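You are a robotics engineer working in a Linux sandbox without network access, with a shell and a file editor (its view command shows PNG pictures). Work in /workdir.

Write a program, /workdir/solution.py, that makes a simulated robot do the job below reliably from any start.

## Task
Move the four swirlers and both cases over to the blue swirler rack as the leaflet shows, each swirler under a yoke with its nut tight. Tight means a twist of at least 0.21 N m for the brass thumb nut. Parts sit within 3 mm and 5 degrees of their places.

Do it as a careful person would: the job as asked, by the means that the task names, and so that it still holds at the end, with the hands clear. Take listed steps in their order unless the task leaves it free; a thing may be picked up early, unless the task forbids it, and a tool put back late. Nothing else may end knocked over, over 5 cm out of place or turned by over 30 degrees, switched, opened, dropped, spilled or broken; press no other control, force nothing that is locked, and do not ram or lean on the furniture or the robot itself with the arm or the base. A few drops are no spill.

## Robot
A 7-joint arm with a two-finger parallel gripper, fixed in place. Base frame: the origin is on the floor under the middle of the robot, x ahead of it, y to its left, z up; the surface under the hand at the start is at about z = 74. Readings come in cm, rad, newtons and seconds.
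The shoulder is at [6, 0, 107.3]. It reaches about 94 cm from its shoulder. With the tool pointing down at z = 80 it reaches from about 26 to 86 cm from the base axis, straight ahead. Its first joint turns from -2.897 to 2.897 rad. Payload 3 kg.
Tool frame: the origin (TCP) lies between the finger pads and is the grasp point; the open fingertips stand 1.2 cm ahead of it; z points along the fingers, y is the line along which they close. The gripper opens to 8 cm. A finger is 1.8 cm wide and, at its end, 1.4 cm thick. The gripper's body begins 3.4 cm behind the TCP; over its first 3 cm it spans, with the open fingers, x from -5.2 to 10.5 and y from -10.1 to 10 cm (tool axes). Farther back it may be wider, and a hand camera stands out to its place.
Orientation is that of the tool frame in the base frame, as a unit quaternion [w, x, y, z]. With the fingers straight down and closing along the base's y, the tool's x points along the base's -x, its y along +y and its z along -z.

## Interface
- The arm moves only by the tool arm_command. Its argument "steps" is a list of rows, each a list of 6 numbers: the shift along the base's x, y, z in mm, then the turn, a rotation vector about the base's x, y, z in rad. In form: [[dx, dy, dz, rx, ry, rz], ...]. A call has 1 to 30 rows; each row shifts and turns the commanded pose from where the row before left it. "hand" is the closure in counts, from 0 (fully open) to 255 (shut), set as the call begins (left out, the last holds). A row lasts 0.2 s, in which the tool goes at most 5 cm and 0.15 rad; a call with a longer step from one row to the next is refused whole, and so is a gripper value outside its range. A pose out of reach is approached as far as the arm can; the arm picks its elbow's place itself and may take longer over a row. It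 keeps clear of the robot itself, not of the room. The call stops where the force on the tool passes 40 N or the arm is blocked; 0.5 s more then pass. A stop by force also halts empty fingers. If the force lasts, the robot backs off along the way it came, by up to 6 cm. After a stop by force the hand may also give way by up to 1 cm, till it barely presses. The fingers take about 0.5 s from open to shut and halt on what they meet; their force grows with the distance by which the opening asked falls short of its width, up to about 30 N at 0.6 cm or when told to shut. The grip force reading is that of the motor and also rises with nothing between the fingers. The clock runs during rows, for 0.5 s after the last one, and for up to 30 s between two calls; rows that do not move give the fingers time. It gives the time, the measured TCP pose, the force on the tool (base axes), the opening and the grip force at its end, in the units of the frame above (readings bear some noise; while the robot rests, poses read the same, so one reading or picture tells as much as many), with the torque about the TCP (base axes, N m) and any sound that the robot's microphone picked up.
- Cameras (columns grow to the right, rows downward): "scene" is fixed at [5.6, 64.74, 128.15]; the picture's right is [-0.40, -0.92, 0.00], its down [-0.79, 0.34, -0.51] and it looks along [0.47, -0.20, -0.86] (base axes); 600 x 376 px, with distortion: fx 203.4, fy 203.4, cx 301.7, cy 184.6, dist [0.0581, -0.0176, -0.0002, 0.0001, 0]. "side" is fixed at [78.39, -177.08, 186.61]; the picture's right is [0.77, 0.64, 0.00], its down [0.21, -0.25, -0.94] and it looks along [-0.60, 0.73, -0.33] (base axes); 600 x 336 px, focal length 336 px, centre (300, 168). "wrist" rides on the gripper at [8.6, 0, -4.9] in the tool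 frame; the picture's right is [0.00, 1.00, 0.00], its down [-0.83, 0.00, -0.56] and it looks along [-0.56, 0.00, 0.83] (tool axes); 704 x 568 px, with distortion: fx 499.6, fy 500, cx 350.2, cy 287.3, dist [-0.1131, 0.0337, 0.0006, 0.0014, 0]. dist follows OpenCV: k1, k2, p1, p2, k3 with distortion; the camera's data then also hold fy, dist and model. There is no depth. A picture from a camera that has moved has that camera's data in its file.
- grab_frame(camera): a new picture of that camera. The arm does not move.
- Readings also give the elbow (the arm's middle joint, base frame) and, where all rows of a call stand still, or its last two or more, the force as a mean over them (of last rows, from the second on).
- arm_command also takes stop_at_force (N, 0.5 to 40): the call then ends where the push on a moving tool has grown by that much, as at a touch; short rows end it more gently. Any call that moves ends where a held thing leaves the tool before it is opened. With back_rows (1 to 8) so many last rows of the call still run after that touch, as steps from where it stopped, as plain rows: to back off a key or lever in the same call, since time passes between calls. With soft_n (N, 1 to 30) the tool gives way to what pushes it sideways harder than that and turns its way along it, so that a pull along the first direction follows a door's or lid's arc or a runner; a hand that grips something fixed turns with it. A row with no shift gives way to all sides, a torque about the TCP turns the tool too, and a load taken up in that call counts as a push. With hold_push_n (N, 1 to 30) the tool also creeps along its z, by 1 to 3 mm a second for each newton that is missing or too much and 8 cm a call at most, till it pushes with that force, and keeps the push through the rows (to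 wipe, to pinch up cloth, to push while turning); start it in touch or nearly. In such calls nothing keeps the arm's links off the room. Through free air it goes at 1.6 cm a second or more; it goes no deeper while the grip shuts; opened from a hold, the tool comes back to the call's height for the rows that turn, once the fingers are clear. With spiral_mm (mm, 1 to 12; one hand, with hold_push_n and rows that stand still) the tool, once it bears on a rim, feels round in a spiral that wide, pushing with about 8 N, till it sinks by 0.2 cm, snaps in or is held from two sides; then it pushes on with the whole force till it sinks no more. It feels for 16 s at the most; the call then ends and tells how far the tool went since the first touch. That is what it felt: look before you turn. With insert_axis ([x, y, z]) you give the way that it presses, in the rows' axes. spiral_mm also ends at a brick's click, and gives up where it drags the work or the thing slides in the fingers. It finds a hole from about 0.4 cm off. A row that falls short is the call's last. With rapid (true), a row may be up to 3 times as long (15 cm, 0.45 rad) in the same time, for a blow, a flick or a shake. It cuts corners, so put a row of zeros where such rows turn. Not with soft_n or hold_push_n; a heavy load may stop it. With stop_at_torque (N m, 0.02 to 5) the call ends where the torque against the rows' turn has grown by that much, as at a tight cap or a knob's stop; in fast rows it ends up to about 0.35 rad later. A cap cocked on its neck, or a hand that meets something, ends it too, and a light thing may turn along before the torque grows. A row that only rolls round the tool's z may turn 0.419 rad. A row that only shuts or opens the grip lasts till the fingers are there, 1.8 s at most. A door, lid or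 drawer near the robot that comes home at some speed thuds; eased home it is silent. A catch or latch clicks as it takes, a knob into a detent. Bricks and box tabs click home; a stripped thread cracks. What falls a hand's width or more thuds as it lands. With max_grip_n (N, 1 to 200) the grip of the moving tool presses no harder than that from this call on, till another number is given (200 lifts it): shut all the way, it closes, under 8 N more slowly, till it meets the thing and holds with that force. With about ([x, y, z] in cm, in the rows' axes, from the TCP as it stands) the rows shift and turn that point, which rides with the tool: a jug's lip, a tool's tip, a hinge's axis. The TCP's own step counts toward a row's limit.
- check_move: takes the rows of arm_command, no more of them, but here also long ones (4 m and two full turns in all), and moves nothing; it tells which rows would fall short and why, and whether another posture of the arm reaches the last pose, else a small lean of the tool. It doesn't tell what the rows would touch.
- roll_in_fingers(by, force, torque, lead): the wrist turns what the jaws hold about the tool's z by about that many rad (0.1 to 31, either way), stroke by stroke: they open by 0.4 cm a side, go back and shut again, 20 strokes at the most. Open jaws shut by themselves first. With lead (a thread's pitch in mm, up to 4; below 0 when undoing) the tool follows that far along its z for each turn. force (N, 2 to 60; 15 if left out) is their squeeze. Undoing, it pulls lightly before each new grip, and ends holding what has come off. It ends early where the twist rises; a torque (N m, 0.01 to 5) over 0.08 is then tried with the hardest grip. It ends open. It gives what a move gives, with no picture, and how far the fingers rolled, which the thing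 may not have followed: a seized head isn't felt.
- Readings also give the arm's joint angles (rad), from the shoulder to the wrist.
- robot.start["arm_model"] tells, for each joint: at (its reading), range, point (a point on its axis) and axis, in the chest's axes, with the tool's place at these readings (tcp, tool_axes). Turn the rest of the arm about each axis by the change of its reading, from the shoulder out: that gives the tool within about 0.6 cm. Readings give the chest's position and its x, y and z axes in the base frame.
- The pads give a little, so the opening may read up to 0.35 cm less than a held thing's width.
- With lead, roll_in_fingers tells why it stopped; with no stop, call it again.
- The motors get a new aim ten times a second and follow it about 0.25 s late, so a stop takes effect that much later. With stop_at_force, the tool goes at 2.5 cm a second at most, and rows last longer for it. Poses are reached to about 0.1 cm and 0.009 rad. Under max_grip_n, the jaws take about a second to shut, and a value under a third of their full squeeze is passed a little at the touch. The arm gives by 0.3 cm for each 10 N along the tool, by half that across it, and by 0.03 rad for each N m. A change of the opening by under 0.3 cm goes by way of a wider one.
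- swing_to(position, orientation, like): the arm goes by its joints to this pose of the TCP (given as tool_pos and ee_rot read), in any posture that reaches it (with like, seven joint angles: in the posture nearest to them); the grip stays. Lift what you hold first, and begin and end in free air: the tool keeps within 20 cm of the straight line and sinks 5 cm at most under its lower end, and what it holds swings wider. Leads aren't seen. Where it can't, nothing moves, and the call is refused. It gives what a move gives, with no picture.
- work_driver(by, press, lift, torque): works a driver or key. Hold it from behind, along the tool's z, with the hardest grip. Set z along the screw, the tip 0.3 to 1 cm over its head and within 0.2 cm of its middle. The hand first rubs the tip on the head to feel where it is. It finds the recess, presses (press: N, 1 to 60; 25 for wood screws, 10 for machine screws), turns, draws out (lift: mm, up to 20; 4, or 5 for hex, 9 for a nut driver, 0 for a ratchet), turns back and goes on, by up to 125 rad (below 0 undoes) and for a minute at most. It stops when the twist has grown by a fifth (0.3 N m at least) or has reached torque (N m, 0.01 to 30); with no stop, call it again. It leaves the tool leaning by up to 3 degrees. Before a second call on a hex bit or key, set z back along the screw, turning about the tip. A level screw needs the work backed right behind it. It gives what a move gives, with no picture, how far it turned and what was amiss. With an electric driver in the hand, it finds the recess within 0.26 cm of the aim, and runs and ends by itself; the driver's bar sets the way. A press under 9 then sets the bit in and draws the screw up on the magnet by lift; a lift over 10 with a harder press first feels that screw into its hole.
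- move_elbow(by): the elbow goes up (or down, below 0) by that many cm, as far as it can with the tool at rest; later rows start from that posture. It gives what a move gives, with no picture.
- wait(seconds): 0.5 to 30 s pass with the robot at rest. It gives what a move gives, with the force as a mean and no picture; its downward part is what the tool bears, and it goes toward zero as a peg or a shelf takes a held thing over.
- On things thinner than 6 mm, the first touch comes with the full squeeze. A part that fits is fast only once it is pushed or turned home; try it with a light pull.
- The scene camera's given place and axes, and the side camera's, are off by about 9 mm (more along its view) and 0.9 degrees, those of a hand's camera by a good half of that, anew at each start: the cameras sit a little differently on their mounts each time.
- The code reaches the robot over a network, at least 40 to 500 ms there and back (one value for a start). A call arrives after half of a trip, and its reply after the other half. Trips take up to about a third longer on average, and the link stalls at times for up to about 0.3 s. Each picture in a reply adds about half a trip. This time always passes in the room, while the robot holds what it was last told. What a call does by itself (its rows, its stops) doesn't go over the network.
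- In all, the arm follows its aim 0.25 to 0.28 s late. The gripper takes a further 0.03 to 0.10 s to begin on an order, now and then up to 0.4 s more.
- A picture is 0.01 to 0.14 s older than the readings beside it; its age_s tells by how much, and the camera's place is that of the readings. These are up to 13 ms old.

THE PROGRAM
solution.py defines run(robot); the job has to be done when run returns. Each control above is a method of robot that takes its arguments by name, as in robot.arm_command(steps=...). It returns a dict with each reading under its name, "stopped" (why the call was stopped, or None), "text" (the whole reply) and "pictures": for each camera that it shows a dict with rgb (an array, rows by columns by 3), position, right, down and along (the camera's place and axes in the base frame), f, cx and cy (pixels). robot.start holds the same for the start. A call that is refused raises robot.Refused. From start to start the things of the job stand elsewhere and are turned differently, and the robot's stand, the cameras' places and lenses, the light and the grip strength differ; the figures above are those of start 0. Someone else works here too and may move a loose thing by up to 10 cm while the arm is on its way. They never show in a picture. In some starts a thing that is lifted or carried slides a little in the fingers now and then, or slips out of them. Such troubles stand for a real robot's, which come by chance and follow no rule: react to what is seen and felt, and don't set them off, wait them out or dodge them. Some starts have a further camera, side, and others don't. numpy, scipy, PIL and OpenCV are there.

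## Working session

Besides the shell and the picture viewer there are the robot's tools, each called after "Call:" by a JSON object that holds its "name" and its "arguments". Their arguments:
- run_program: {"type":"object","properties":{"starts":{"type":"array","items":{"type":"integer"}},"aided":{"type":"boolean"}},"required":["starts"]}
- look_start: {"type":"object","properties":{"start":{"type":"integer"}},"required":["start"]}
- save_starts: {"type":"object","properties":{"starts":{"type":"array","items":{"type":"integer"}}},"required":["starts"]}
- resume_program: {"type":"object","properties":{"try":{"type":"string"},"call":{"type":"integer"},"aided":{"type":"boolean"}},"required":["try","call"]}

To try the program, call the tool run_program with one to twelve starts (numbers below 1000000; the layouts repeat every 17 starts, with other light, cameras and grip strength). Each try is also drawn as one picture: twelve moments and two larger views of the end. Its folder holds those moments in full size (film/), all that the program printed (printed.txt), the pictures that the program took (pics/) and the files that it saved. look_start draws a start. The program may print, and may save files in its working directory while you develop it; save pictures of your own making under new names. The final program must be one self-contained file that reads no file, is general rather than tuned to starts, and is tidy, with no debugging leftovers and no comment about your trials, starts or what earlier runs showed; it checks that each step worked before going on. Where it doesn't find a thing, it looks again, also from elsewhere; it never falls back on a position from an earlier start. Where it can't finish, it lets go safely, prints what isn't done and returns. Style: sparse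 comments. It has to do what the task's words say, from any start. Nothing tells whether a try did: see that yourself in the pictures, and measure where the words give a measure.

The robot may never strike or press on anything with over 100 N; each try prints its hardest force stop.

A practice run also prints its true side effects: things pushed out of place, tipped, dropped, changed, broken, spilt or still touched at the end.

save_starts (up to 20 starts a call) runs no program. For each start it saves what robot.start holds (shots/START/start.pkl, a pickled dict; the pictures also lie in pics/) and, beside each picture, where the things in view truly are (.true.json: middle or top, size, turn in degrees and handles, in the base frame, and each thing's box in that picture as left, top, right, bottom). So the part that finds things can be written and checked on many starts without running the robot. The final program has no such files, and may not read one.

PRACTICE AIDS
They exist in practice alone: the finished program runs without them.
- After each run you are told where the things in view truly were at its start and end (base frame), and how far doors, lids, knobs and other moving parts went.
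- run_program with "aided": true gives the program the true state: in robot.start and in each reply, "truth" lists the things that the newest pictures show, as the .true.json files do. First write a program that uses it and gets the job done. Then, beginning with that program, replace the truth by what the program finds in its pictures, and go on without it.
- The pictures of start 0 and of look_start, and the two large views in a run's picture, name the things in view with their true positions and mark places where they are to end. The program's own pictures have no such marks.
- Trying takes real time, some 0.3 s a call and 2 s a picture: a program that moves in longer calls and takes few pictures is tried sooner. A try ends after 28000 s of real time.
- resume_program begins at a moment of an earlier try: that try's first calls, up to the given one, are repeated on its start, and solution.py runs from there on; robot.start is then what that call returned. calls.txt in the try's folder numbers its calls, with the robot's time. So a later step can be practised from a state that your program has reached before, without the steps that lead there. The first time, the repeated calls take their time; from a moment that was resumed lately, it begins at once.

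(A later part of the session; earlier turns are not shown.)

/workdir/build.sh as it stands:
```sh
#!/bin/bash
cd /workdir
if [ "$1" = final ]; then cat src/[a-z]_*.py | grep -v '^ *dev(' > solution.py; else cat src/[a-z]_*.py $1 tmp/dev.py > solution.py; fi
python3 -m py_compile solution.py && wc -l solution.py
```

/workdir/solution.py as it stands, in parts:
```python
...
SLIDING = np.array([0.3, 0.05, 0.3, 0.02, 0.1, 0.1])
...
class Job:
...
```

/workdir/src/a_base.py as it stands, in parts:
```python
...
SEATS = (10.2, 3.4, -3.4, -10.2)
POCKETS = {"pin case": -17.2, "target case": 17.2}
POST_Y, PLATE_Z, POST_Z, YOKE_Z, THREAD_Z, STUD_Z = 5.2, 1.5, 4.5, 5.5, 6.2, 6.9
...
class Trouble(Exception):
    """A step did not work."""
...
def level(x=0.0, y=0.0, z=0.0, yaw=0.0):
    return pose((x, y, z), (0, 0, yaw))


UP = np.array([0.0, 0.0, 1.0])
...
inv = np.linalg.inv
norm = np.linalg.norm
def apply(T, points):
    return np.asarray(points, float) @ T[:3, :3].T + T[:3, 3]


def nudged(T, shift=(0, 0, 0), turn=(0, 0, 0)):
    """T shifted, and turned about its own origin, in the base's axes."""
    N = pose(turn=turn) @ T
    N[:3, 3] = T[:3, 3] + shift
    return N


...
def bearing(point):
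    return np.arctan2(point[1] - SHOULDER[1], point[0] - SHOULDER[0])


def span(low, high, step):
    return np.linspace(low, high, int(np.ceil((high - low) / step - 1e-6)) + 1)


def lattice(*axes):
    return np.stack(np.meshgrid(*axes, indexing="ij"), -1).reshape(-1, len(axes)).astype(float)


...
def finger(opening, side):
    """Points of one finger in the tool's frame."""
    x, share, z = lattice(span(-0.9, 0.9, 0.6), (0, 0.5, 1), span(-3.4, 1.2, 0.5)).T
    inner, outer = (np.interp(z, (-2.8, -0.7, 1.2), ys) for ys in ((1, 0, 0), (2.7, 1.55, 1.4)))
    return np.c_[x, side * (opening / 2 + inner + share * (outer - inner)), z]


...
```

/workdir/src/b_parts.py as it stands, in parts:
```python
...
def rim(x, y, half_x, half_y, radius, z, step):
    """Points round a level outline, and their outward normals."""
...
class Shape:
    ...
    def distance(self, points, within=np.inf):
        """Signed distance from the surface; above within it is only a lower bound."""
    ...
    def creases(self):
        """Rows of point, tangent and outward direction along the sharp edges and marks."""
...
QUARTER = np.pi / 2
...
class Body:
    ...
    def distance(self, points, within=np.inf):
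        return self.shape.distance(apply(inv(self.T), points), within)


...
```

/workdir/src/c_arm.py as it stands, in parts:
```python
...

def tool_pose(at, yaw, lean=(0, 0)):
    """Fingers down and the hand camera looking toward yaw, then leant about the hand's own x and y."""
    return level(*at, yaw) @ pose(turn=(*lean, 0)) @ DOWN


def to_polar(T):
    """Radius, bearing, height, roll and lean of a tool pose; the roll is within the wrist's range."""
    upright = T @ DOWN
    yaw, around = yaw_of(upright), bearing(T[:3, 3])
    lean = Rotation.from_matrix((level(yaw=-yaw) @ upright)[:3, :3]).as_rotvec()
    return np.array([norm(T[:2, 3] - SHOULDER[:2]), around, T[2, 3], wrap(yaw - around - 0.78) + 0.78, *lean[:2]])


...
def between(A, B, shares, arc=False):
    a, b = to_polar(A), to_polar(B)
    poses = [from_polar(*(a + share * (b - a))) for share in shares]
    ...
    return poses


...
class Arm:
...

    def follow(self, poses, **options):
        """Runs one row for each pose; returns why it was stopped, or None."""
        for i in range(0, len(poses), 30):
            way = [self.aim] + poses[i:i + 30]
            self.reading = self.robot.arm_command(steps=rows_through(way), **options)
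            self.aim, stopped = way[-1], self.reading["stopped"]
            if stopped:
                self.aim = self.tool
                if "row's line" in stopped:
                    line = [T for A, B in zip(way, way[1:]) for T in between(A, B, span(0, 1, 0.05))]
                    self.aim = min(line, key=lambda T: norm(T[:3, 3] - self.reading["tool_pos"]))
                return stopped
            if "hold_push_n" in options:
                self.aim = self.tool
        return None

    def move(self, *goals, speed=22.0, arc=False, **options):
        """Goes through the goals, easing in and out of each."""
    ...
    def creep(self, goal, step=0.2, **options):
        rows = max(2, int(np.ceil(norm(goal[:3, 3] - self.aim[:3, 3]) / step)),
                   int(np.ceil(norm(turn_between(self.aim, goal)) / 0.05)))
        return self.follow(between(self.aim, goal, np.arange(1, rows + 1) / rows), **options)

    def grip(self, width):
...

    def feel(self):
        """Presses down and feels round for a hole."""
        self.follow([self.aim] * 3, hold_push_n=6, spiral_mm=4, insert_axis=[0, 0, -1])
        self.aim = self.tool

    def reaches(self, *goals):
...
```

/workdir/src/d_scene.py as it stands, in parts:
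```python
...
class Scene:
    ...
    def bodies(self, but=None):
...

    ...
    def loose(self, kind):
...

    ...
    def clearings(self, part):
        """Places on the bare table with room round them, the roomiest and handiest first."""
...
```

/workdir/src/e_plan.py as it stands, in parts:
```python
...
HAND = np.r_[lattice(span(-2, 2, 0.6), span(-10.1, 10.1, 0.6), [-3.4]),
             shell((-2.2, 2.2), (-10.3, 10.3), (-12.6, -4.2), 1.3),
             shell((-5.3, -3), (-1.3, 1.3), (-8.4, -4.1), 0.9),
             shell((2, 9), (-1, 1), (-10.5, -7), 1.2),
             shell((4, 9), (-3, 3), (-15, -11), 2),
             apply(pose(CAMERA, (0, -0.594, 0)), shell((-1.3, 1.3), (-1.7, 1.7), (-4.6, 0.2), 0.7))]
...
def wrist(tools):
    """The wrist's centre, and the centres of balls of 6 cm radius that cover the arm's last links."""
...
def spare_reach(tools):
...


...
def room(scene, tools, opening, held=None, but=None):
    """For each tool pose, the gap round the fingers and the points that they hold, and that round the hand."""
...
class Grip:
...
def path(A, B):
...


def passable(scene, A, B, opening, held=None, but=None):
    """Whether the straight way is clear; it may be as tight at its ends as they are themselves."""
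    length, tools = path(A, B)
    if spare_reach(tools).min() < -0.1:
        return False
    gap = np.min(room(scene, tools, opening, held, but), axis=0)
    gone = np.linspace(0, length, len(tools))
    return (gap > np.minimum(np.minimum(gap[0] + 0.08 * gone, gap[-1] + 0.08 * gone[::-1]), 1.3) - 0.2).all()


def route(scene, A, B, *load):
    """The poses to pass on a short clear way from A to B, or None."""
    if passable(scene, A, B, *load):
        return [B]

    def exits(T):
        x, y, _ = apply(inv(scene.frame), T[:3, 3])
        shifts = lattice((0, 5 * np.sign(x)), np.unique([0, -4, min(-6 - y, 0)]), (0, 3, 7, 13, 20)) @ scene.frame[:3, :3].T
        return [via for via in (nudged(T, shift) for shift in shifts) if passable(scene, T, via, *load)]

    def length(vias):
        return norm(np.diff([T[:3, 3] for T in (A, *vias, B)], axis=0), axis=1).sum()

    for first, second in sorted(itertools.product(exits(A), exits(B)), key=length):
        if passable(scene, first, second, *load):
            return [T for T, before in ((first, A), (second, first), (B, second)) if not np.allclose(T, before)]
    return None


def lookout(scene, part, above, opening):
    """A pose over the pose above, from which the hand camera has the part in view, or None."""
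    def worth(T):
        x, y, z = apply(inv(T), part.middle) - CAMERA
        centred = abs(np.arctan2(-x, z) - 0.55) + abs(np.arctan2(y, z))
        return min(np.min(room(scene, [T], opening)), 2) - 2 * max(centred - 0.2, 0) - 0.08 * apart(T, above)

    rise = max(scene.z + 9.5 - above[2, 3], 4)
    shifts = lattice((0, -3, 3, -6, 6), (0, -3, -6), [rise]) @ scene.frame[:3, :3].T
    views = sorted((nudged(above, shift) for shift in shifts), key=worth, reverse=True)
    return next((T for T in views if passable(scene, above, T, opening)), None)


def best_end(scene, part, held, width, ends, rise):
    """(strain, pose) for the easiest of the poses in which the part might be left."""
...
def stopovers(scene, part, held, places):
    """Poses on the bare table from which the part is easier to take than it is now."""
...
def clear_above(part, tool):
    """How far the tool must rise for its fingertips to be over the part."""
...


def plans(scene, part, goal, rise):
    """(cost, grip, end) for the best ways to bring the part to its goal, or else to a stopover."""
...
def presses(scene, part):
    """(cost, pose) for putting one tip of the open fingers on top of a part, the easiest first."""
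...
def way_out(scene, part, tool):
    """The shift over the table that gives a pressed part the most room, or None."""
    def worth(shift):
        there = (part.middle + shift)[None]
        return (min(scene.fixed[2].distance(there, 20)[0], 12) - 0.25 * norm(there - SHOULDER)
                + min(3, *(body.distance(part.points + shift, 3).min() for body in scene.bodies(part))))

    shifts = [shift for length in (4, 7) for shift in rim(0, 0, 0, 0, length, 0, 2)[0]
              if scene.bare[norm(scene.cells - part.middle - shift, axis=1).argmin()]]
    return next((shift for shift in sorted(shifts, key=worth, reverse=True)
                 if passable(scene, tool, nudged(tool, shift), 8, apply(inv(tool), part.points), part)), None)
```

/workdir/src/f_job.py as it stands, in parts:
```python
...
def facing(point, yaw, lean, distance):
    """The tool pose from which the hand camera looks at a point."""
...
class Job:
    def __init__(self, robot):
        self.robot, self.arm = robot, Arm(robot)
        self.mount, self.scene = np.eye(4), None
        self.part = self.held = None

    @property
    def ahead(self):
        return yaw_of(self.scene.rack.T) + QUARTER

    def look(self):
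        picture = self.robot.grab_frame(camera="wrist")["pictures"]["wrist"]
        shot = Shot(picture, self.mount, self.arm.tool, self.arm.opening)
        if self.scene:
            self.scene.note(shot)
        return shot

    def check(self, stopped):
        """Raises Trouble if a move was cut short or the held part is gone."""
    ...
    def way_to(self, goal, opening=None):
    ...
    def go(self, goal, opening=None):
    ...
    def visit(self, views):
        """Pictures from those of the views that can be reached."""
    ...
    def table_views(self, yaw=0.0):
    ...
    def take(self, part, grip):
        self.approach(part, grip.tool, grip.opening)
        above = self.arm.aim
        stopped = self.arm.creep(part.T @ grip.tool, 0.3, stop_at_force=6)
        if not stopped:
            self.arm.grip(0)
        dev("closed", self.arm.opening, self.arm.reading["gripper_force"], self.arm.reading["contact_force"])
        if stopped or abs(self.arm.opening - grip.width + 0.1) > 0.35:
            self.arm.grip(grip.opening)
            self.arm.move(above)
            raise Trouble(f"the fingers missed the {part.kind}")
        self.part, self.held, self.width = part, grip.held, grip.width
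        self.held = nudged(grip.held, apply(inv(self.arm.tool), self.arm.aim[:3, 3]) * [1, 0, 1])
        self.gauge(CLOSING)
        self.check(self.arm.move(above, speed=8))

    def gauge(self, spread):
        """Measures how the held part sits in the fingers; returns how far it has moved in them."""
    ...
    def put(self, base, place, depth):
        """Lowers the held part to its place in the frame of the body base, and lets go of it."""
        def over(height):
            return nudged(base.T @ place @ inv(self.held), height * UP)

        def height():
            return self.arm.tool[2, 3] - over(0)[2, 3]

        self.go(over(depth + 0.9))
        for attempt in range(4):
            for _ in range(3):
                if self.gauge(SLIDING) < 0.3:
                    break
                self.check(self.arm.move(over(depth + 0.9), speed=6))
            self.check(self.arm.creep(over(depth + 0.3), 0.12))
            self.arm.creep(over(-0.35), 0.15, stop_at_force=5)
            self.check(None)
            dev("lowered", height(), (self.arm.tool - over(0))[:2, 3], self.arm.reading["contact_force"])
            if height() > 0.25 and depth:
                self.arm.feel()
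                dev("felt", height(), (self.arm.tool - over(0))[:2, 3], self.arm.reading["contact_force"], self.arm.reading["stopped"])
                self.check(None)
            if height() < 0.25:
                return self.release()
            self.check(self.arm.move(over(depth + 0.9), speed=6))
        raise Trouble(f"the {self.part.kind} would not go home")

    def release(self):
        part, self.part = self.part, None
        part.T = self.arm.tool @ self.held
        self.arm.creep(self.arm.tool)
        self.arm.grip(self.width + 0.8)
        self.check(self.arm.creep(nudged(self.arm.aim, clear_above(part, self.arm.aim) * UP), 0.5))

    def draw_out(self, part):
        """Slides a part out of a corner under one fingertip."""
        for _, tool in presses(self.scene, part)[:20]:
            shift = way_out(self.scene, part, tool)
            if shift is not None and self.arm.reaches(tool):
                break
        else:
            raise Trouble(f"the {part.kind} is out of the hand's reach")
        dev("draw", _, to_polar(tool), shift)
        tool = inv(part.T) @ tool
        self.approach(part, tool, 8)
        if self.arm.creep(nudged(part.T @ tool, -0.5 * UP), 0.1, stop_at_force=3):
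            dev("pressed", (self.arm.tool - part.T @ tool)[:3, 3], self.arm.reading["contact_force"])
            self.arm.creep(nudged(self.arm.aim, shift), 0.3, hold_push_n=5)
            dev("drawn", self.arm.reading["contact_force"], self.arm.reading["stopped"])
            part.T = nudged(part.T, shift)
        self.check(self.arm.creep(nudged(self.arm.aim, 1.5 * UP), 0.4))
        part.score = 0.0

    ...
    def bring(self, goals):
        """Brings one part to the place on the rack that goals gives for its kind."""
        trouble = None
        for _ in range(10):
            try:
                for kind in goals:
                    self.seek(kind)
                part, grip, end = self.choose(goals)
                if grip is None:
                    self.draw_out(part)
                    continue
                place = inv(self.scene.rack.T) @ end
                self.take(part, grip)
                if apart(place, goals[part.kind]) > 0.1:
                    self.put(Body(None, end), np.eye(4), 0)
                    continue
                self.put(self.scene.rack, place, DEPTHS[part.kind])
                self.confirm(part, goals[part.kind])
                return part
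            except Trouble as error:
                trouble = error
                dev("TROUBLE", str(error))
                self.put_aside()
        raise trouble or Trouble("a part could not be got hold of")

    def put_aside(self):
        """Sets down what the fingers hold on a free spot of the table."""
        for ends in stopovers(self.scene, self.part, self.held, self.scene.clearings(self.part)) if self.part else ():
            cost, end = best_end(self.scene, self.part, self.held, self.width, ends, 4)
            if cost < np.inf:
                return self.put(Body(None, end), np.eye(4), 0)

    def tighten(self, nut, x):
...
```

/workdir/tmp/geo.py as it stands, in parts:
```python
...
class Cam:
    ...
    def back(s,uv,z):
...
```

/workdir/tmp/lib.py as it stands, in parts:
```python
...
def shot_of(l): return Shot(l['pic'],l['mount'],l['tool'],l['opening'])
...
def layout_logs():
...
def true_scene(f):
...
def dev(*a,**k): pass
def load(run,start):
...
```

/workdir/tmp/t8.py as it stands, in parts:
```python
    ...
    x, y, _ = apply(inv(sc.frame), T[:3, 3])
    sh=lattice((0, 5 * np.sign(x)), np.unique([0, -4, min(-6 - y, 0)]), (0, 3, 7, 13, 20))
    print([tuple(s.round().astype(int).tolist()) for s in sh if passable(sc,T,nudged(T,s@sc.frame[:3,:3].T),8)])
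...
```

```bash
cd /workdir; python3 - <<'E'
def sub(p,a,b):
    s=open(p).read(); assert s.count(a)==1,(p,a,s.count(a)); open(p,'w').write(s.replace(a,b))
p='src/e_plan.py'
sub(p,'''def passable(scene, A, B, opening, held=None, but=None):
    """Whether the straight way is clear; it may be as tight at its ends as they are themselves."""
''','''def passable(scene, A, B, opening, held=None, but=None, arriving=False):
    """Whether the straight way is clear; it may be tight where it begins and, when arriving, where it ends."""
''')
sub(p,'''    return (gap > np.minimum(np.minimum(gap[0] + 0.08 * gone, gap[-1] + 0.08 * gone[::-1]), 1.3) - 0.2).all()
''','''    last = max(gap[-1], 0.3) if arriving else np.inf
    return (gap > np.minimum(np.minimum(gap[0] + 0.08 * gone, last + 0.08 * gone[::-1]), 1.3) - 0.2).all()
''')
sub(p,'if passable(scene, A, B, *load):','if passable(scene, A, B, *load, arriving=True):')
sub(p,'if passable(scene, first, second, *load):','if passable(scene, first, second, *load, arriving=True):')
sub(p,'lattice((0, 5 * np.sign(x)), ','lattice(np.sign(x) * np.array([0, 5, 10]), ')
p='src/c_arm.py'
sub(p,'''            if "hold_push_n" in options:
                self.aim = self.tool
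''','''            if "hold_push_n" in options:
                self.aim = nudged(self.tool, -GIVE * self.force)
''')
sub(p,'''        return self.follow(between(self.aim, goal, np.arange(1, rows + 1) / rows), **options)
''','''        stopped = self.follow(between(self.aim, goal, np.arange(1, rows + 1) / rows), **options)
        if not stopped and norm(self.force) < 2.5:
            drift = (self.tool - self.aim)[:3, 3]
            self.aim = nudged(self.aim, drift * (0.15 if norm(drift) < 0.25 else 0.8))
        return stopped
''')
sub(p,'''    def feel(self):
        """Presses down and feels round for a hole."""
        self.follow([self.aim] * 3, hold_push_n=6, spiral_mm=4, insert_axis=[0, 0, -1])
        self.aim = self.tool
''','''    def press(self, **options):
        self.follow([self.aim] * 6, hold_push_n=6, insert_axis=[0, 0, -1], **options)
''')
sub(p,'''    def follow(self, poses''','''    @property
    def force(self):
        return np.array(self.reading["contact_force"])

    def follow(self, poses''')
sub(p,'''def tool_pose(at, yaw''','''GIVE = np.array([0.015, 0.015, 0.03])


def tool_pose(at, yaw''')
p='src/f_job.py'
s=open(p).read()
a=s.index('        self.go(over(depth + 0.9))'); b=s.index('    def release(self)')
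s=s[:a]+'''        self.go(over(depth + 0.9))
        for _ in range(3):
            for _ in range(3):
                if self.gauge(SLIDING) < 0.3:
                    break
                self.check(self.arm.move(over(depth + 0.9), speed=6))
            self.check(self.arm.creep(over(depth + 0.3), 0.12))
            self.arm.creep(over(-0.35), 0.15, stop_at_force=5)
            dev("lowered", height(), (self.arm.tool - over(0))[:2, 3], self.arm.reading["contact_force"])
            for options in ({}, {"spiral_mm": 3}, {"spiral_mm": 4})[height() > depth - 0.1:]:
                self.check(None)
                if height() > 0.25 and depth:
                    self.arm.press(**options)
                    dev("felt", options, height(), (self.arm.tool - over(0))[:2, 3], self.arm.reading["contact_force"])
            self.check(None)
            if height() < 0.25 or not depth:
                return self.release()
            self.check(self.arm.creep(nudged(self.arm.tool, (depth + 0.9 - height()) * UP), 0.4))
        raise Trouble(f"the {self.part.kind} would not go home")

'''+s[b:]
open(p,'w').write(s)
sub(p,'''        for ends in stopovers(self.scene, self.part, self.held, self.scene.clearings(self.part)) if self.part else ():
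            cost, end = best_end(self.scene, self.part, self.held, self.width, ends, 4)
            if cost < np.inf:
                return self.put(Body(None, end), np.eye(4), 0)
''','''        self.held = self.grip.held
        for ends in stopovers(self.scene, self.part, self.held, self.scene.clearings(self.part)):
            cost, end = best_end(self.scene, self.part, self.held, self.grip.width, ends, 4)
            if cost < np.inf and self.way_to(nudged(end @ inv(self.held), 4 * UP)):
                self.go(nudged(end @ inv(self.held), 4 * UP))
                self.arm.creep(end @ inv(self.held), 0.3, stop_at_force=12)
                return self.release()
        raise Trouble(f"there is no room to put the {self.part.kind} down")
''')
sub(p,'''                self.put_aside()
''','''                if self.part:
                    self.put_aside()
''')
sub(p,'''        self.part, self.held, self.width = part, grip.held, grip.width
''','''        self.part, self.grip = part, grip
''')
sub(p,'self.arm.grip(self.width + 0.8)','self.arm.grip(self.grip.width + 0.8)')
sub(p,'self.part = self.held = None','self.part = self.grip = self.held = None')
sub(p,'hold_push_n=5)','hold_push_n=5, insert_axis=[0, 0, -1])')
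E
python3 tmp/t8.py | head -6; ./build.sh
```

```text
A [-3.516  5.18  10.   ] [60.13   1.172 84.02  -0.263  0.001  0.002] [1.701 3.   ] [19.774]
tool [28.804 24.56   2.677] [75.659  0.658 76.697 -0.15   0.082 -0.399] [-0.055  1.122] [9.93]
above [28.804 24.56   3.702] [75.659  0.658 77.722 -0.15   0.082 -0.399] [0.875 1.223] [10.174]
1423 solution.pyTraceback (most recent call last):
  File "/workdir/tmp/t8.py", line 10, in <module>
    print(n,apply(inv(sc.rack.T),T[:3,3]),to_polar(T),np.ravel(room(sc,[T],8)),spare_reach([T]))
                                 ~^^^^^^
TypeError: 'NoneType' object is not subscriptable
```

```bash
cd /workdir; sed -i 's/(0, -3, -6), \[rise\])/(0, -3, -6), (rise, rise \/ 2))/' src/e_plan.py; cat > tmp/dry.py <<'E'
exec(open('/workdir/tmp/lib.py').read())
import time
from multiprocessing import Pool
class FakeArm(Arm):
    def __init__(s,T): s.aim=T; s.op=8; s.reading={'contact_force':[0,0,0],'gripper_force':30,'moment':[0,0,0],'stopped':None}; s.job=None; s.rows=0
    tool=property(lambda s:s.aim); opening=property(lambda s:s.op)
    def follow(s,poses,**o):
        s.rows+=len(poses)+3
        if 'hand' in o: s.op=8*(1-o['hand']/255) or s.job.w
        s.aim=poses[-1]
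        if o.get('stop_at_force')==5: s.aim=nudged(s.aim,0.35*UP); return 'stop'
        if o.get('stop_at_force')==3: s.aim=nudged(s.aim,0.5*UP); return 'stop'
        if 'stop_at_torque' in o: return 'stop'
    def reaches(s,*g): return True
class Dry(Job):
    def spot(s,p): return True
    def gauge(s,sp): return 0
    def take(s,p,g): s.w=g.width-0.1; Job.take(s,p,g)
    def tighten(s,n,x): s.w=2.7; Job.tighten(s,n,x)
    def look(s): return None
    def seek(s,*k):
        for p in s.scene.parts:
            if not p.score: p.score=1; next(s.visit([facing(p.middle,bearing(p.middle)+y,0.25,30) for y in (0,.8,-.8)]+s.table_views()))
    def confirm(s,part,place):
        at = apply(s.scene.rack.T @ place, part.shape.middle)
        next(s.visit(facing(at, s.ahead + yaw, 0, 17) for yaw in (0, 0.5, -0.5))); part.T=s.scene.rack.T@place; part.placed=True
LOG=[]
def dev(*a,part=None):
    if a[0]=='plan' and a[1]>1: LOG.append(f"  {part.kind} {apply(inv(J.scene.rack.T),part.middle)[:2].round(0)} cost {a[1]:.2f} {None if a[2] is None else a[2][3:].round(2)} w {a[3]}")
    if a[0] in('TROUBLE','draw'): LOG.append('  '+' '.join(str(np.round(x,2)) if not isinstance(x,str) else x for x in a))
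def one(k):
    global J
    LOG.clear(); t0=time.time(); sc=true_scene(layout_logs()[k]); J=j=Dry.__new__(Dry); j.scene=sc; j.part=None; j.arm=FakeArm(j.table_views()[-1]); j.arm.job=j
    try:
        for x in SEATS: j.bring({"swirler": level(x, 0, PLATE_Z)})
        for x in SEATS: j.bring({"yoke": level(x, 0, POST_Z, QUARTER)})
        for x in SEATS: j.tighten(j.bring({"nut": level(x, POST_Y, THREAD_Z)}), x)
        pockets = {kind: level(x, 0, PLATE_Z, QUARTER) for kind, x in POCKETS.items()}
        while pockets: del pockets[j.bring(pockets).kind]
    except Trouble as e: LOG.append(f'FAILED {e}')
    return f'layout {k} {time.time()-t0:.0f}s rows {j.arm.rows}\n'+'\n'.join(dict.fromkeys(LOG))
if __name__=='__main__':
    for r in Pool(2).imap(one,[int(a) for a in sys.argv[1:]] or range(17)): print(r,flush=True)
E
export OMP_NUM_THREADS=1 OPENBLAS_NUM_THREADS=1; python3 tmp/dry.py
```

```text
multiprocessing.pool.RemoteTraceback: 
"""
Traceback (most recent call last):
  File "/workdir/tmp/dry.py", line 35, in one
    for x in SEATS: j.bring({"swirler": level(x, 0, PLATE_Z)})
                    ~~~~~~~^^^^^^^^^^^^^^^^^^^^^^^^^^^^^^^^^^^
  File "/workdir/src/f_job.py", line 265, in bring
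    self.put(self.scene.rack, place, DEPTHS[part.kind])
    ~~~~~~~~^^^^^^^^^^^^^^^^^^^^^^^^^^^^^^^^^^^^^^^^^^^
  File "/workdir/src/f_job.py", line 181, in put
    for options in ({}, {"spiral_mm": 3}, {"spiral_mm": 4})[height() > depth - 0.1:]:
                   ~~~~~~~~~~~~~~~~~~~~~~~~~~~~~~~~~~~~~~~~^^^^^^^^^^^^^^^^^^^^^^^^^
TypeError: slice indices must be integers or None or have an __index__ method
"""

The above exception was the direct cause of the following exception:

Traceback (most recent call last):
  File "/workdir/tmp/dry.py", line 43, in <module>
    for r in Pool(2).imap(one,[int(a) for a in sys.argv[1:]] or range(17)): print(r,flush=True)
             ~~~~~~~~~~~~^^^^^^^^^^^^^^^^^^^^^^^^^^^^^^^^^^^^^^^^^^^^^^^^^
TypeError: slice indices must be integers or None or have an __index__ method
```

```bash
cd /workdir; grep -n 'spiral_mm": 4' src/f_job.py; grep -n 'rise / 2' src/e_plan.py; sed -i 's/\[height() > depth - 0.1:\]/[int(height() > depth - 0.1):]/' src/f_job.py; export OMP_NUM_THREADS=1 OPENBLAS_NUM_THREADS=1; python3 tmp/dry.py 2>&1 | tail -90
```

```text
181:            for options in ({}, {"spiral_mm": 3}, {"spiral_mm": 4})[height() > depth - 0.1:]:
147:    shifts = lattice((0, -3, 3, -6, 6), (0, -3, -6), (rise, rise / 2)) @ scene.frame[:3, :3].T
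layout 0 105s rows 2137
  yoke [ -1. -14.] cost 1.20 [1.85 0.   0.4 ] w 3.8
  nut [29. 26.] cost inf None w None
  draw 2.42 [77.86  0.47 76.76  2.91 -0.09  0.6 ] [ 1.   -6.93  0.  ]
  target case [29.  9.] cost 1.12 [ 1.74 -0.   -0.  ] w 7
layout 1 73s rows 1970
  yoke [ -7. -12.] cost 1.36 [ 1.18 -0.    0.2 ] w 2
  yoke [  8. -11.] cost 3.79 [-1.6   0.07 -0.3 ] w 2
  pin case [28. 15.] cost 1.26 [-0.51 -0.    0.1 ] w 4.4
layout 2 48s rows 1973
  yoke [ -8. -10.] cost 1.64 [-1.81 -0.   -0.3 ] w 2
  target case [30. 18.] cost 1.63 [ 2.43  0.   -0.  ] w 4.4
layout 3 71s rows 2060
  swirler [-30.  14.] cost 1.11 [-1.06  0.   -0.4 ] w 2.6
  nut [28. 23.] cost 2.86 [-0.12  0.14 -0.2 ] w 2.8
  TROUBLE there is no clear way for the arm
layout 4 58s rows 2018
  swirler [-36.  21.] cost 1.47 [-0.19 -0.   -0.7 ] w 2.6
  yoke [ -8. -12.] cost 1.38 [1.23 0.   0.2 ] w 2
  yoke [  8. -13.] cost 1.70 [ 1.65 -0.   -0.4 ] w 2
  pin case [25. 15.] cost 4.63 [-1.11  0.16  0.79] w 7
layout 5 83s rows 2052
  yoke [ -3. -12.] cost 2.11 [ 1.21 -0.14 -0.  ] w 1.26
  nut [27. 21.] cost 2.34 [-0.13  0.14 -0.  ] w 2.8
  TROUBLE there is no clear way for the arm
layout 6 40s rows 1972
  yoke [  4. -11.] cost 3.39 [-1.52  0.14 -0.1 ] w 1.26
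  target case [37. 19.] cost 1.31 [ 0.32  0.   -0.2 ] w 7
layout 7 45s rows 2076
  nut [28. 18.] cost inf None w None
  draw 3.15 [82.95  0.47 76.65  2.14 -0.08  0.3 ] [-1.   -6.93  0.  ]
  nut [32. 12.] cost 1.35 [ 2.22 -0.07  0.3 ] w 2.8
  pin case [40.  7.] cost 1.20 [ 0.4 -0.  -0.4] w 4.4
layout 8 54s rows 2046
  swirler [-31.  16.] cost 1.89 [ 2.3 -0.   0.9] w 2.6
  yoke [  4. -13.] cost 1.86 [2.23 0.   0.6 ] w 3.8
layout 9 56s rows 2010
  swirler [-29.  16.] cost 1.19 [-0.94 -0.   -0.7 ] w 2.6
  yoke [  7. -14.] cost 2.07 [ 2.01 -0.    0.6 ] w 3.8
  target case [33. 22.] cost 1.18 [-0.33 -0.   -0.3 ] w 4.4
layout 10 75s rows 2101
  nut [27. 24.] cost inf None w None
  draw 0.66 [72.66  0.39 77.08 -0.13  0.   -0.4 ] [ 1.   -6.93  0.  ]
layout 11 98s rows 1531
  yoke [  6. -13.] cost 2.81 [ 1.22 -0.07 -0.1 ] w 3.8
  nut [24. 25.] cost inf None w None
  TROUBLE the nut is out of the hand's reach
FAILED the nut is out of the hand's reach
layout 12 48s rows 2068
  swirler [-28.  22.] cost 3.56 [ 1.92 -0.    0.9 ] w 2.6
  yoke [ -7. -11.] cost 2.86 [ 1.  -0.   0.6] w 2
layout 13 46s rows 1994
  swirler [-32.  16.] cost 1.19 [-0.73 -0.   -0.7 ] w 2.6
  yoke [ -7. -14.] cost 1.25 [1.7 0.  0.5] w 3.8
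  nut [25. 13.] cost 2.68 [ 1.85  0.07 -0.5 ] w 2.8
layout 14 60s rows 2002
  target case [26. 17.] cost 1.76 [ 1.83  0.   -0.4 ] w 7
layout 15 66s rows 2003
  nut [25.  8.] cost 1.12 [ 1.49 -0.14 -0.1 ] w 2.8
  target case [32.  7.] cost 1.11 [ 1.68  0.   -0.  ] w 7
layout 16 73s rows 2002
  yoke [ -6. -13.] cost 1.62 [ 1.12 -0.    0.2 ] w 3.8
  yoke [  8. -13.] cost 1.74 [ 1.7  0.  -0.4] w 2
```

```bash
cd /workdir; python3 - <<'E'
p='src/e_plan.py'
s=open(p).read()
a=s.index('def passable('); b=s.index('def lookout(')
s=s[:a]+'''def passable(scene, A, B, opening, held=None, but=None, margin=1.1, arriving=False):
    """Whether the straight way is clear; it may be tight where it begins and, when arriving, where it ends."""
    length, tools = path(A, B)
    if spare_reach(tools).min() < -0.1:
        return False
    gap = np.min(room(scene, tools, opening, held, but), axis=0)
    slack = np.linspace(0, 0.08 * length, len(tools)) - 0.2
    last = max(gap[-1], 0.3) if arriving else np.inf
    return (gap > np.minimum(np.minimum(gap[0] + slack, last + slack[::-1]), margin)).all()


def route(scene, A, B, *load):
    """The poses to pass on a short clear way from A to B, or None."""
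    def exits(T):
        x, y, _ = apply(inv(scene.frame), T[:3, 3])
        shifts = lattice(np.sign(x) * np.array([0, 5, 10]), np.unique([0, -4, min(-6 - y, 0)]), (0, 3, 7, 13, 20))
        vias = [nudged(T, shift) for shift in shifts @ scene.frame[:3, :3].T]
        return [via for via in vias if passable(scene, T, via, *load, margin=margin)]

    def length(vias):
        return norm(np.diff([T[:3, 3] for T in (A, *vias, B)], axis=0), axis=1).sum()

    for margin in (1.1, 0.4):
        if passable(scene, A, B, *load, margin=margin, arriving=True):
            return [B]
        for first, second in sorted(itertools.product(exits(A), exits(B)), key=length):
            if passable(scene, first, second, *load, margin=margin, arriving=True):
                return [T for T, before in ((first, A), (second, first), (B, second)) if not np.allclose(T, before)]
    return None


'''+s[b:]
s=s.replace("apply(inv(tool), part.points), part)), None)","apply(inv(tool), part.points), part, 0.35)), None)")
open(p,'w').write(s)
E
export OMP_NUM_THREADS=1 OPENBLAS_NUM_THREADS=1; python3 tmp/dry.py 3 5 11 0 2>&1 | tail -30; ./build.sh
```

```text
layout 3 108s rows 2060
  swirler [-30.  14.] cost 1.11 [-1.06  0.   -0.4 ] w 2.6
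  nut [28. 23.] cost 2.86 [-0.12  0.14 -0.2 ] w 2.8
  TROUBLE there is no clear way for the arm
layout 5 111s rows 2052
  yoke [ -3. -12.] cost 2.11 [ 1.21 -0.14 -0.  ] w 1.26
  nut [27. 21.] cost 2.34 [-0.13  0.14 -0.  ] w 2.8
  TROUBLE there is no clear way for the arm
layout 11 101s rows 1531
  yoke [  6. -13.] cost 2.81 [ 1.22 -0.07 -0.1 ] w 3.8
  nut [24. 25.] cost inf None w None
  TROUBLE the nut is out of the hand's reach
FAILED the nut is out of the hand's reach
layout 0 105s rows 2137
  yoke [ -1. -14.] cost 1.20 [1.85 0.   0.4 ] w 3.8
  nut [29. 26.] cost inf None w None
  draw 2.42 [77.86  0.47 76.76  2.91 -0.09  0.6 ] [-1.   -6.93  0.  ]
  target case [29.  9.] cost 1.12 [ 1.74 -0.   -0.  ] w 7
1424 solution.py
```

```bash
cd /workdir; cat > tmp/t8.py <<'E'
exec(open('/workdir/tmp/lib.py').read())
def who(sc,T,op,but=None):
    H=apply(T,HAND); out=[]
    for n,b in zip(['rack','leaflet','back','ped']+['pot']*len(sc.pots)+[p.kind for p in sc.parts],sc.bodies()):
        if b is but: continue
        d=b.distance(H,3); f=b.distance(apply(T,np.r_[finger(op,-1),finger(op,1)]),3).min(); l=b.distance(wrist(T[None])[1][0],9).min()-6 if n in('leaflet','back') else 9
        if min(d.min(),f,l)<1.3: out.append(f'{n}: hand {d.min():.2f} at {HAND[d.argmin()].round(1)} fing {f:.2f} link {l:.2f}')
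    return out
if __name__=='__main__':
  for k in (3,5):
    sc=true_scene(layout_logs()[k]); part=max(sc.loose('nut'),key=lambda p:apply(inv(sc.rack.T),p.middle)[1]-0.3*apply(inv(sc.rack.T),p.middle)[0])
    print(apply(inv(sc.rack.T),part.middle),apply(inv(sc.rack.T),sc.leaflet.T[:3,3]))
    c,g,end=plans(sc,part,sc.rack.T@level(-10.2,POST_Y,THREAD_Z),3)[0]; tool=part.T@g.tool
    above=nudged(tool,clear_above(part,tool)*UP); print(who(sc,above,2.7,part))
    held=apply(g.held,part.shape.creases[::2,0])
    for sh in ((0,-4,0),(5,-4,0),(5,0,0),(0,-20,0),(0,-20,7),(5,-20,7)):
        L,tools=path(above,nudged(above,np.array(sh)@sc.frame[:3,:3].T)); print(sh,np.min(room(sc,tools,2.7,held,part),axis=0).round(1))
  sc=true_scene(layout_logs()[11]); part=max(sc.loose('nut'),key=lambda p:apply(inv(sc.rack.T),p.middle)[1]); print(apply(inv(sc.rack.T),part.middle),apply(inv(sc.rack.T),sc.leaflet.T[:3,3]))
  for c,t in presses(sc,part)[:5]: print(c,to_polar(t),who(sc,t,8,part),way_out(sc,part,t))
E
python3 tmp/t8.py
```

```text
[28.025 23.175  0.8  ] [ 0.044 10.29   4.1  ]
[]
(0, -4, 0) [ 1.6  0.6 -0.4 -0.6]
(5, -4, 0) [ 1.6  1.3  0.8  0.4 -0.  -0.5]
(5, 0, 0) [1.6 1.5 1.6 1.7 1.7]
(0, -20, 0) [ 1.6  0.5 -0.5 -0.5 -0.6 -1.  -1.  -0.9 -0.6 -0.6  0.   1.3  1.8  1.7  1.7]
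(0, -20, 7) [ 1.6  0.4 -0.6 -0.6 -0.5 -0.5 -0.6 -0.6 -0.6 -0.   1.4  2.8  3.   3.   3.   3. ]
(5, -20, 7) [ 1.6  0.5 -0.6 -0.4 -0.6 -0.4 -0.4 -0.6 -0.1  0.6  1.4  2.4  3.   3.   3.   3.   3. ]
[27.152 20.676  0.8  ] [ 0.064 10.305  4.1  ]
[]
(0, -4, 0) [ 1.5  0.4 -0.6 -0.6]
(5, -4, 0) [1.5 1.1 0.6 0.3 1.1 1.9]
(5, 0, 0) [1.5 1.4 1.6 1.9 2.3]
(0, -20, 0) [ 1.5  0.3 -0.6 -0.5 -0.6 -0.6 -0.6 -0.6 -0.6 -1.  -1.3 -1.3 -1.3 -1.2 -0.7]
(0, -20, 7) [ 1.5  0.1 -0.6 -0.6 -0.5 -0.6 -0.6 -0.6 -0.3  1.1  2.5  3.   3.   3.   3.   3. ]
(5, -20, 7) [ 1.5  0.2 -0.6 -0.6 -0.6 -0.5 -0.6 -0.4 -0.1  0.5  1.8  3.   3.   3.   3.   3.   3. ]
[23.908 25.425  0.8  ] [ 0.002 10.273  4.1  ]
1.4510724692483745 [75.733  0.658 76.712 -0.151  0.082 -0.399] ['leaflet: hand 1.92 at [  9.   3. -11.] fing 9.82 link 1.10', 'back: hand 1.35 at [ 2.   5.9 -3.4] fing 0.25 link 4.37'] None
2.272106968529222 [75.876  0.658 76.669 -0.146  0.081 -0.299] ['leaflet: hand 2.23 at [  9.   3. -11.] fing 10.11 link 0.65', 'back: hand 1.15 at [-5.3  1.3 -4.1] fing 0.36 link 3.06'] None
2.5257356988083774 [75.587  0.658 76.741 -0.155  0.083 -0.499] ['leaflet: hand 1.48 at [  2.2   6.4 -12.6] fing 9.57 link 0.86', 'back: hand 0.97 at [12.3  1.7 -8. ] fing 0.16 link 5.38'] None
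```

```bash
cd /workdir; cat > tmp/t9.py <<'E'
__name__='x'; exec(open('/workdir/tmp/t8.py').read())
f=layout_logs()[11]; print(f)
sc=true_scene(f); part=max(sc.loose('nut'),key=lambda p:apply(inv(sc.rack.T),p.middle)[1])
c,t=presses(sc,part)[0]
for a in (0,-0.3,-0.6,-1):
    sh=7*np.array([np.cos(a),np.sin(a),0])@sc.frame[:3,:3].T
    L,tools=path(t,nudged(t,sh)); print(a,np.array(room(sc,tools,8,apply(inv(t),part.points),part)).round(1).tolist(),sc.bare[norm(sc.cells - part.middle - sh, axis=1).argmin()])
L=pickle.load(open(f,'rb')); a=bgr(shot_of(L[-1]))
L=pickle.load(open(glob.glob('/workdir/runs/010_start11/log.pkl')[0],'rb')); 
b=bgr(max((shot_of(l) for l in L),key=lambda s:apply(inv(sc.rack.T),s.T[:3,3])@[1,0.5,0]))
cv2.imwrite('tmp/o.png',np.hstack([a,b]))
E
python3 tmp/t9.py; ls shots/11/pics shots/0/pics
```

```text
/workdir/runs/012_start45/log.pkl
0 [[0.2, 1.3, 2.3, 2.6, 2.6, 2.6, 2.6], [1.1, 0.8, -0.2, -0.5, -0.5, -0.5, -0.4]] True
-0.3 [[0.2, 1.2, 2.2, 3.0, 3.0, 3.0, 3.0], [1.1, 0.8, -0.2, -0.5, -0.5, -0.5, -0.5]] True
-0.6 [[0.2, 1.1, 1.9, 2.8, 3.0, 3.0, 3.0], [1.1, 0.9, -0.0, -0.5, -0.5, -0.5, -0.5]] True
-1 [[0.2, 0.8, 1.3, 1.9, 2.4, 3.0, 2.9], [1.1, 1.2, 0.6, -0.0, -0.6, -0.5, -0.5]] True
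shots/0/pics:
000_scene.json
000_scene.png
000_scene.true.json
000_side.json
000_side.png
000_side.true.json
000_wrist.json
000_wrist.png
000_wrist.true.json

shots/11/pics:
000_scene.json
000_scene.png
000_scene.true.json
000_side.json
000_side.png
000_side.true.json
000_wrist.json
000_wrist.png
000_wrist.true.json
```

View /workdir/tmp/o.png

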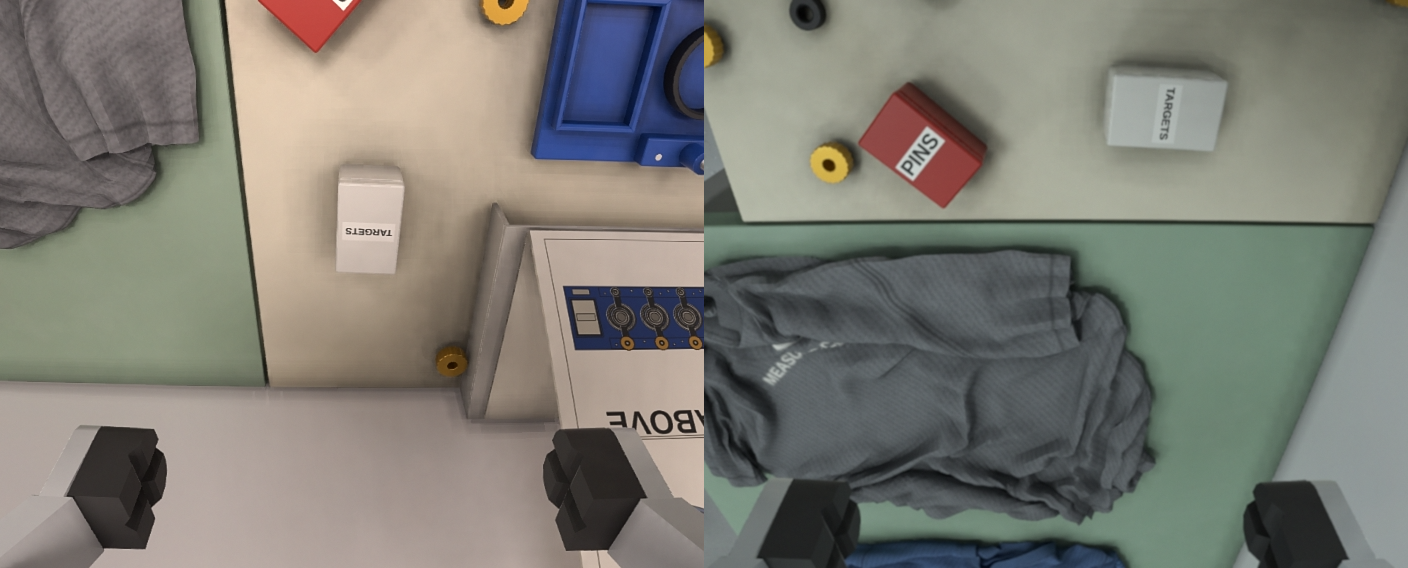

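```bash
cd /workdir; python3 - <<'E'
p='src/e_plan.py'
s=open(p).read()
a=s.index('def route('); b=s.index('def lookout(')
s=s[:a]+'''def route(scene, A, B, *load):
    """The poses to pass on a short clear way from A to B, or None."""
    def steps(T, shifts):
        vias = [nudged(T, shift) for shift in shifts @ scene.frame[:3, :3].T]
        return [via for via in vias if passable(scene, T, via, *load, margin=margin)]

    def exits(T):
        """Ways out from beside the leaflet: sideways, then forward and up."""
        x, y, _ = apply(inv(scene.frame), T[:3, 3])
        onward = lattice([0], np.unique([0, -4, min(-6 - y, 0)]), (0, 3, 7, 13, 20))
        return [[T, side, via] for side in steps(T, lattice(np.sign(x) * span(0, 12 * (y > 8), 6), [0], [0]))
                for via in steps(side, onward)]

    for margin in (1.1, 0.4):
        if passable(scene, A, B, *load, margin=margin, arriving=True):
            return [B]
        ways = [out + back[::-1] for out, back in itertools.product(exits(A), exits(B))]
        for way in sorted(ways, key=lambda way: norm(np.diff(way, axis=0)[:, :3, 3], axis=1).sum())[:400]:
            if passable(scene, way[2], way[3], *load, margin=margin, arriving=True):
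                return [T for before, T in zip(way, way[1:]) if not np.allclose(T, before)]
    return None


'''+s[b:]
s=s.replace("for length in (4, 7) for shift in rim(0, 0, 0, 0, length, 0, 2)[0]\n              if scene.bare[norm(scene.cells - part.middle - shift, axis=1).argmin()]]",
"for length in (2, 4, 7) for shift in rim(0, 0, 0, 0, length, 0, 2)[0]\n              if scene.bare[norm(scene.cells - part.middle - shift, axis=1).argmin()] and worth(shift) > worth(0) + 1]")
s=s.replace('''    gap = np.min(room(scene, tools, opening, held, but), axis=0)
    slack = np.linspace(0, 0.08 * length, len(tools)) - 0.2
    last = max(gap[-1], 0.3) if arriving else np.inf
    return (gap > np.minimum(np.minimum(gap[0] + slack, last + slack[::-1]), margin)).all()
''','''    first, last = np.min(room(scene, [A, B], opening, held, but), axis=0)
    slack = np.linspace(0, 0.08 * length, len(tools)) - 0.2
    need = np.minimum(np.minimum(first + slack, margin), max(last, 0.3) + slack[::-1] if arriving else np.inf)
    return all((np.min(room(scene, tools[i::4], opening, held, but), axis=0) > need[i::4]).all()
               for i in (2, 0, 1, 3) if i < len(tools))
''')
open(p,'w').write(s)
E
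export OMP_NUM_THREADS=1 OPENBLAS_NUM_THREADS=1; python3 tmp/dry.py 3 5 11 0 2>&1 | tail -30; ./build.sh
```

```text
layout 3 37s rows 1978
  swirler [-30.  14.] cost 1.11 [-1.06  0.   -0.4 ] w 2.6
  nut [28. 23.] cost 2.86 [-0.12  0.14 -0.2 ] w 2.8
layout 5 41s rows 1975
  yoke [ -3. -12.] cost 2.11 [ 1.21 -0.14 -0.  ] w 1.26
  nut [27. 21.] cost 2.34 [-0.13  0.14 -0.  ] w 2.8
layout 11 110s rows 1635
  yoke [  6. -13.] cost 2.81 [ 1.22 -0.07 -0.1 ] w 3.8
  nut [24. 25.] cost inf None w None
  draw 1.45 [75.73  0.66 76.71 -0.15  0.08 -0.4 ] [ 1.85 -0.77  0.  ]
  nut [26. 26.] cost inf None w None
  TROUBLE the nut is out of the hand's reach
FAILED the nut is out of the hand's reach
layout 0 49s rows 2138
  yoke [ -1. -14.] cost 1.20 [1.85 0.   0.4 ] w 3.8
  nut [29. 26.] cost inf None w None
  draw 2.42 [77.86  0.47 76.76  2.91 -0.09  0.6 ] [-1.   -6.93  0.  ]
  target case [29.  9.] cost 1.12 [ 1.74 -0.   -0.  ] w 7
1428 solution.py
```

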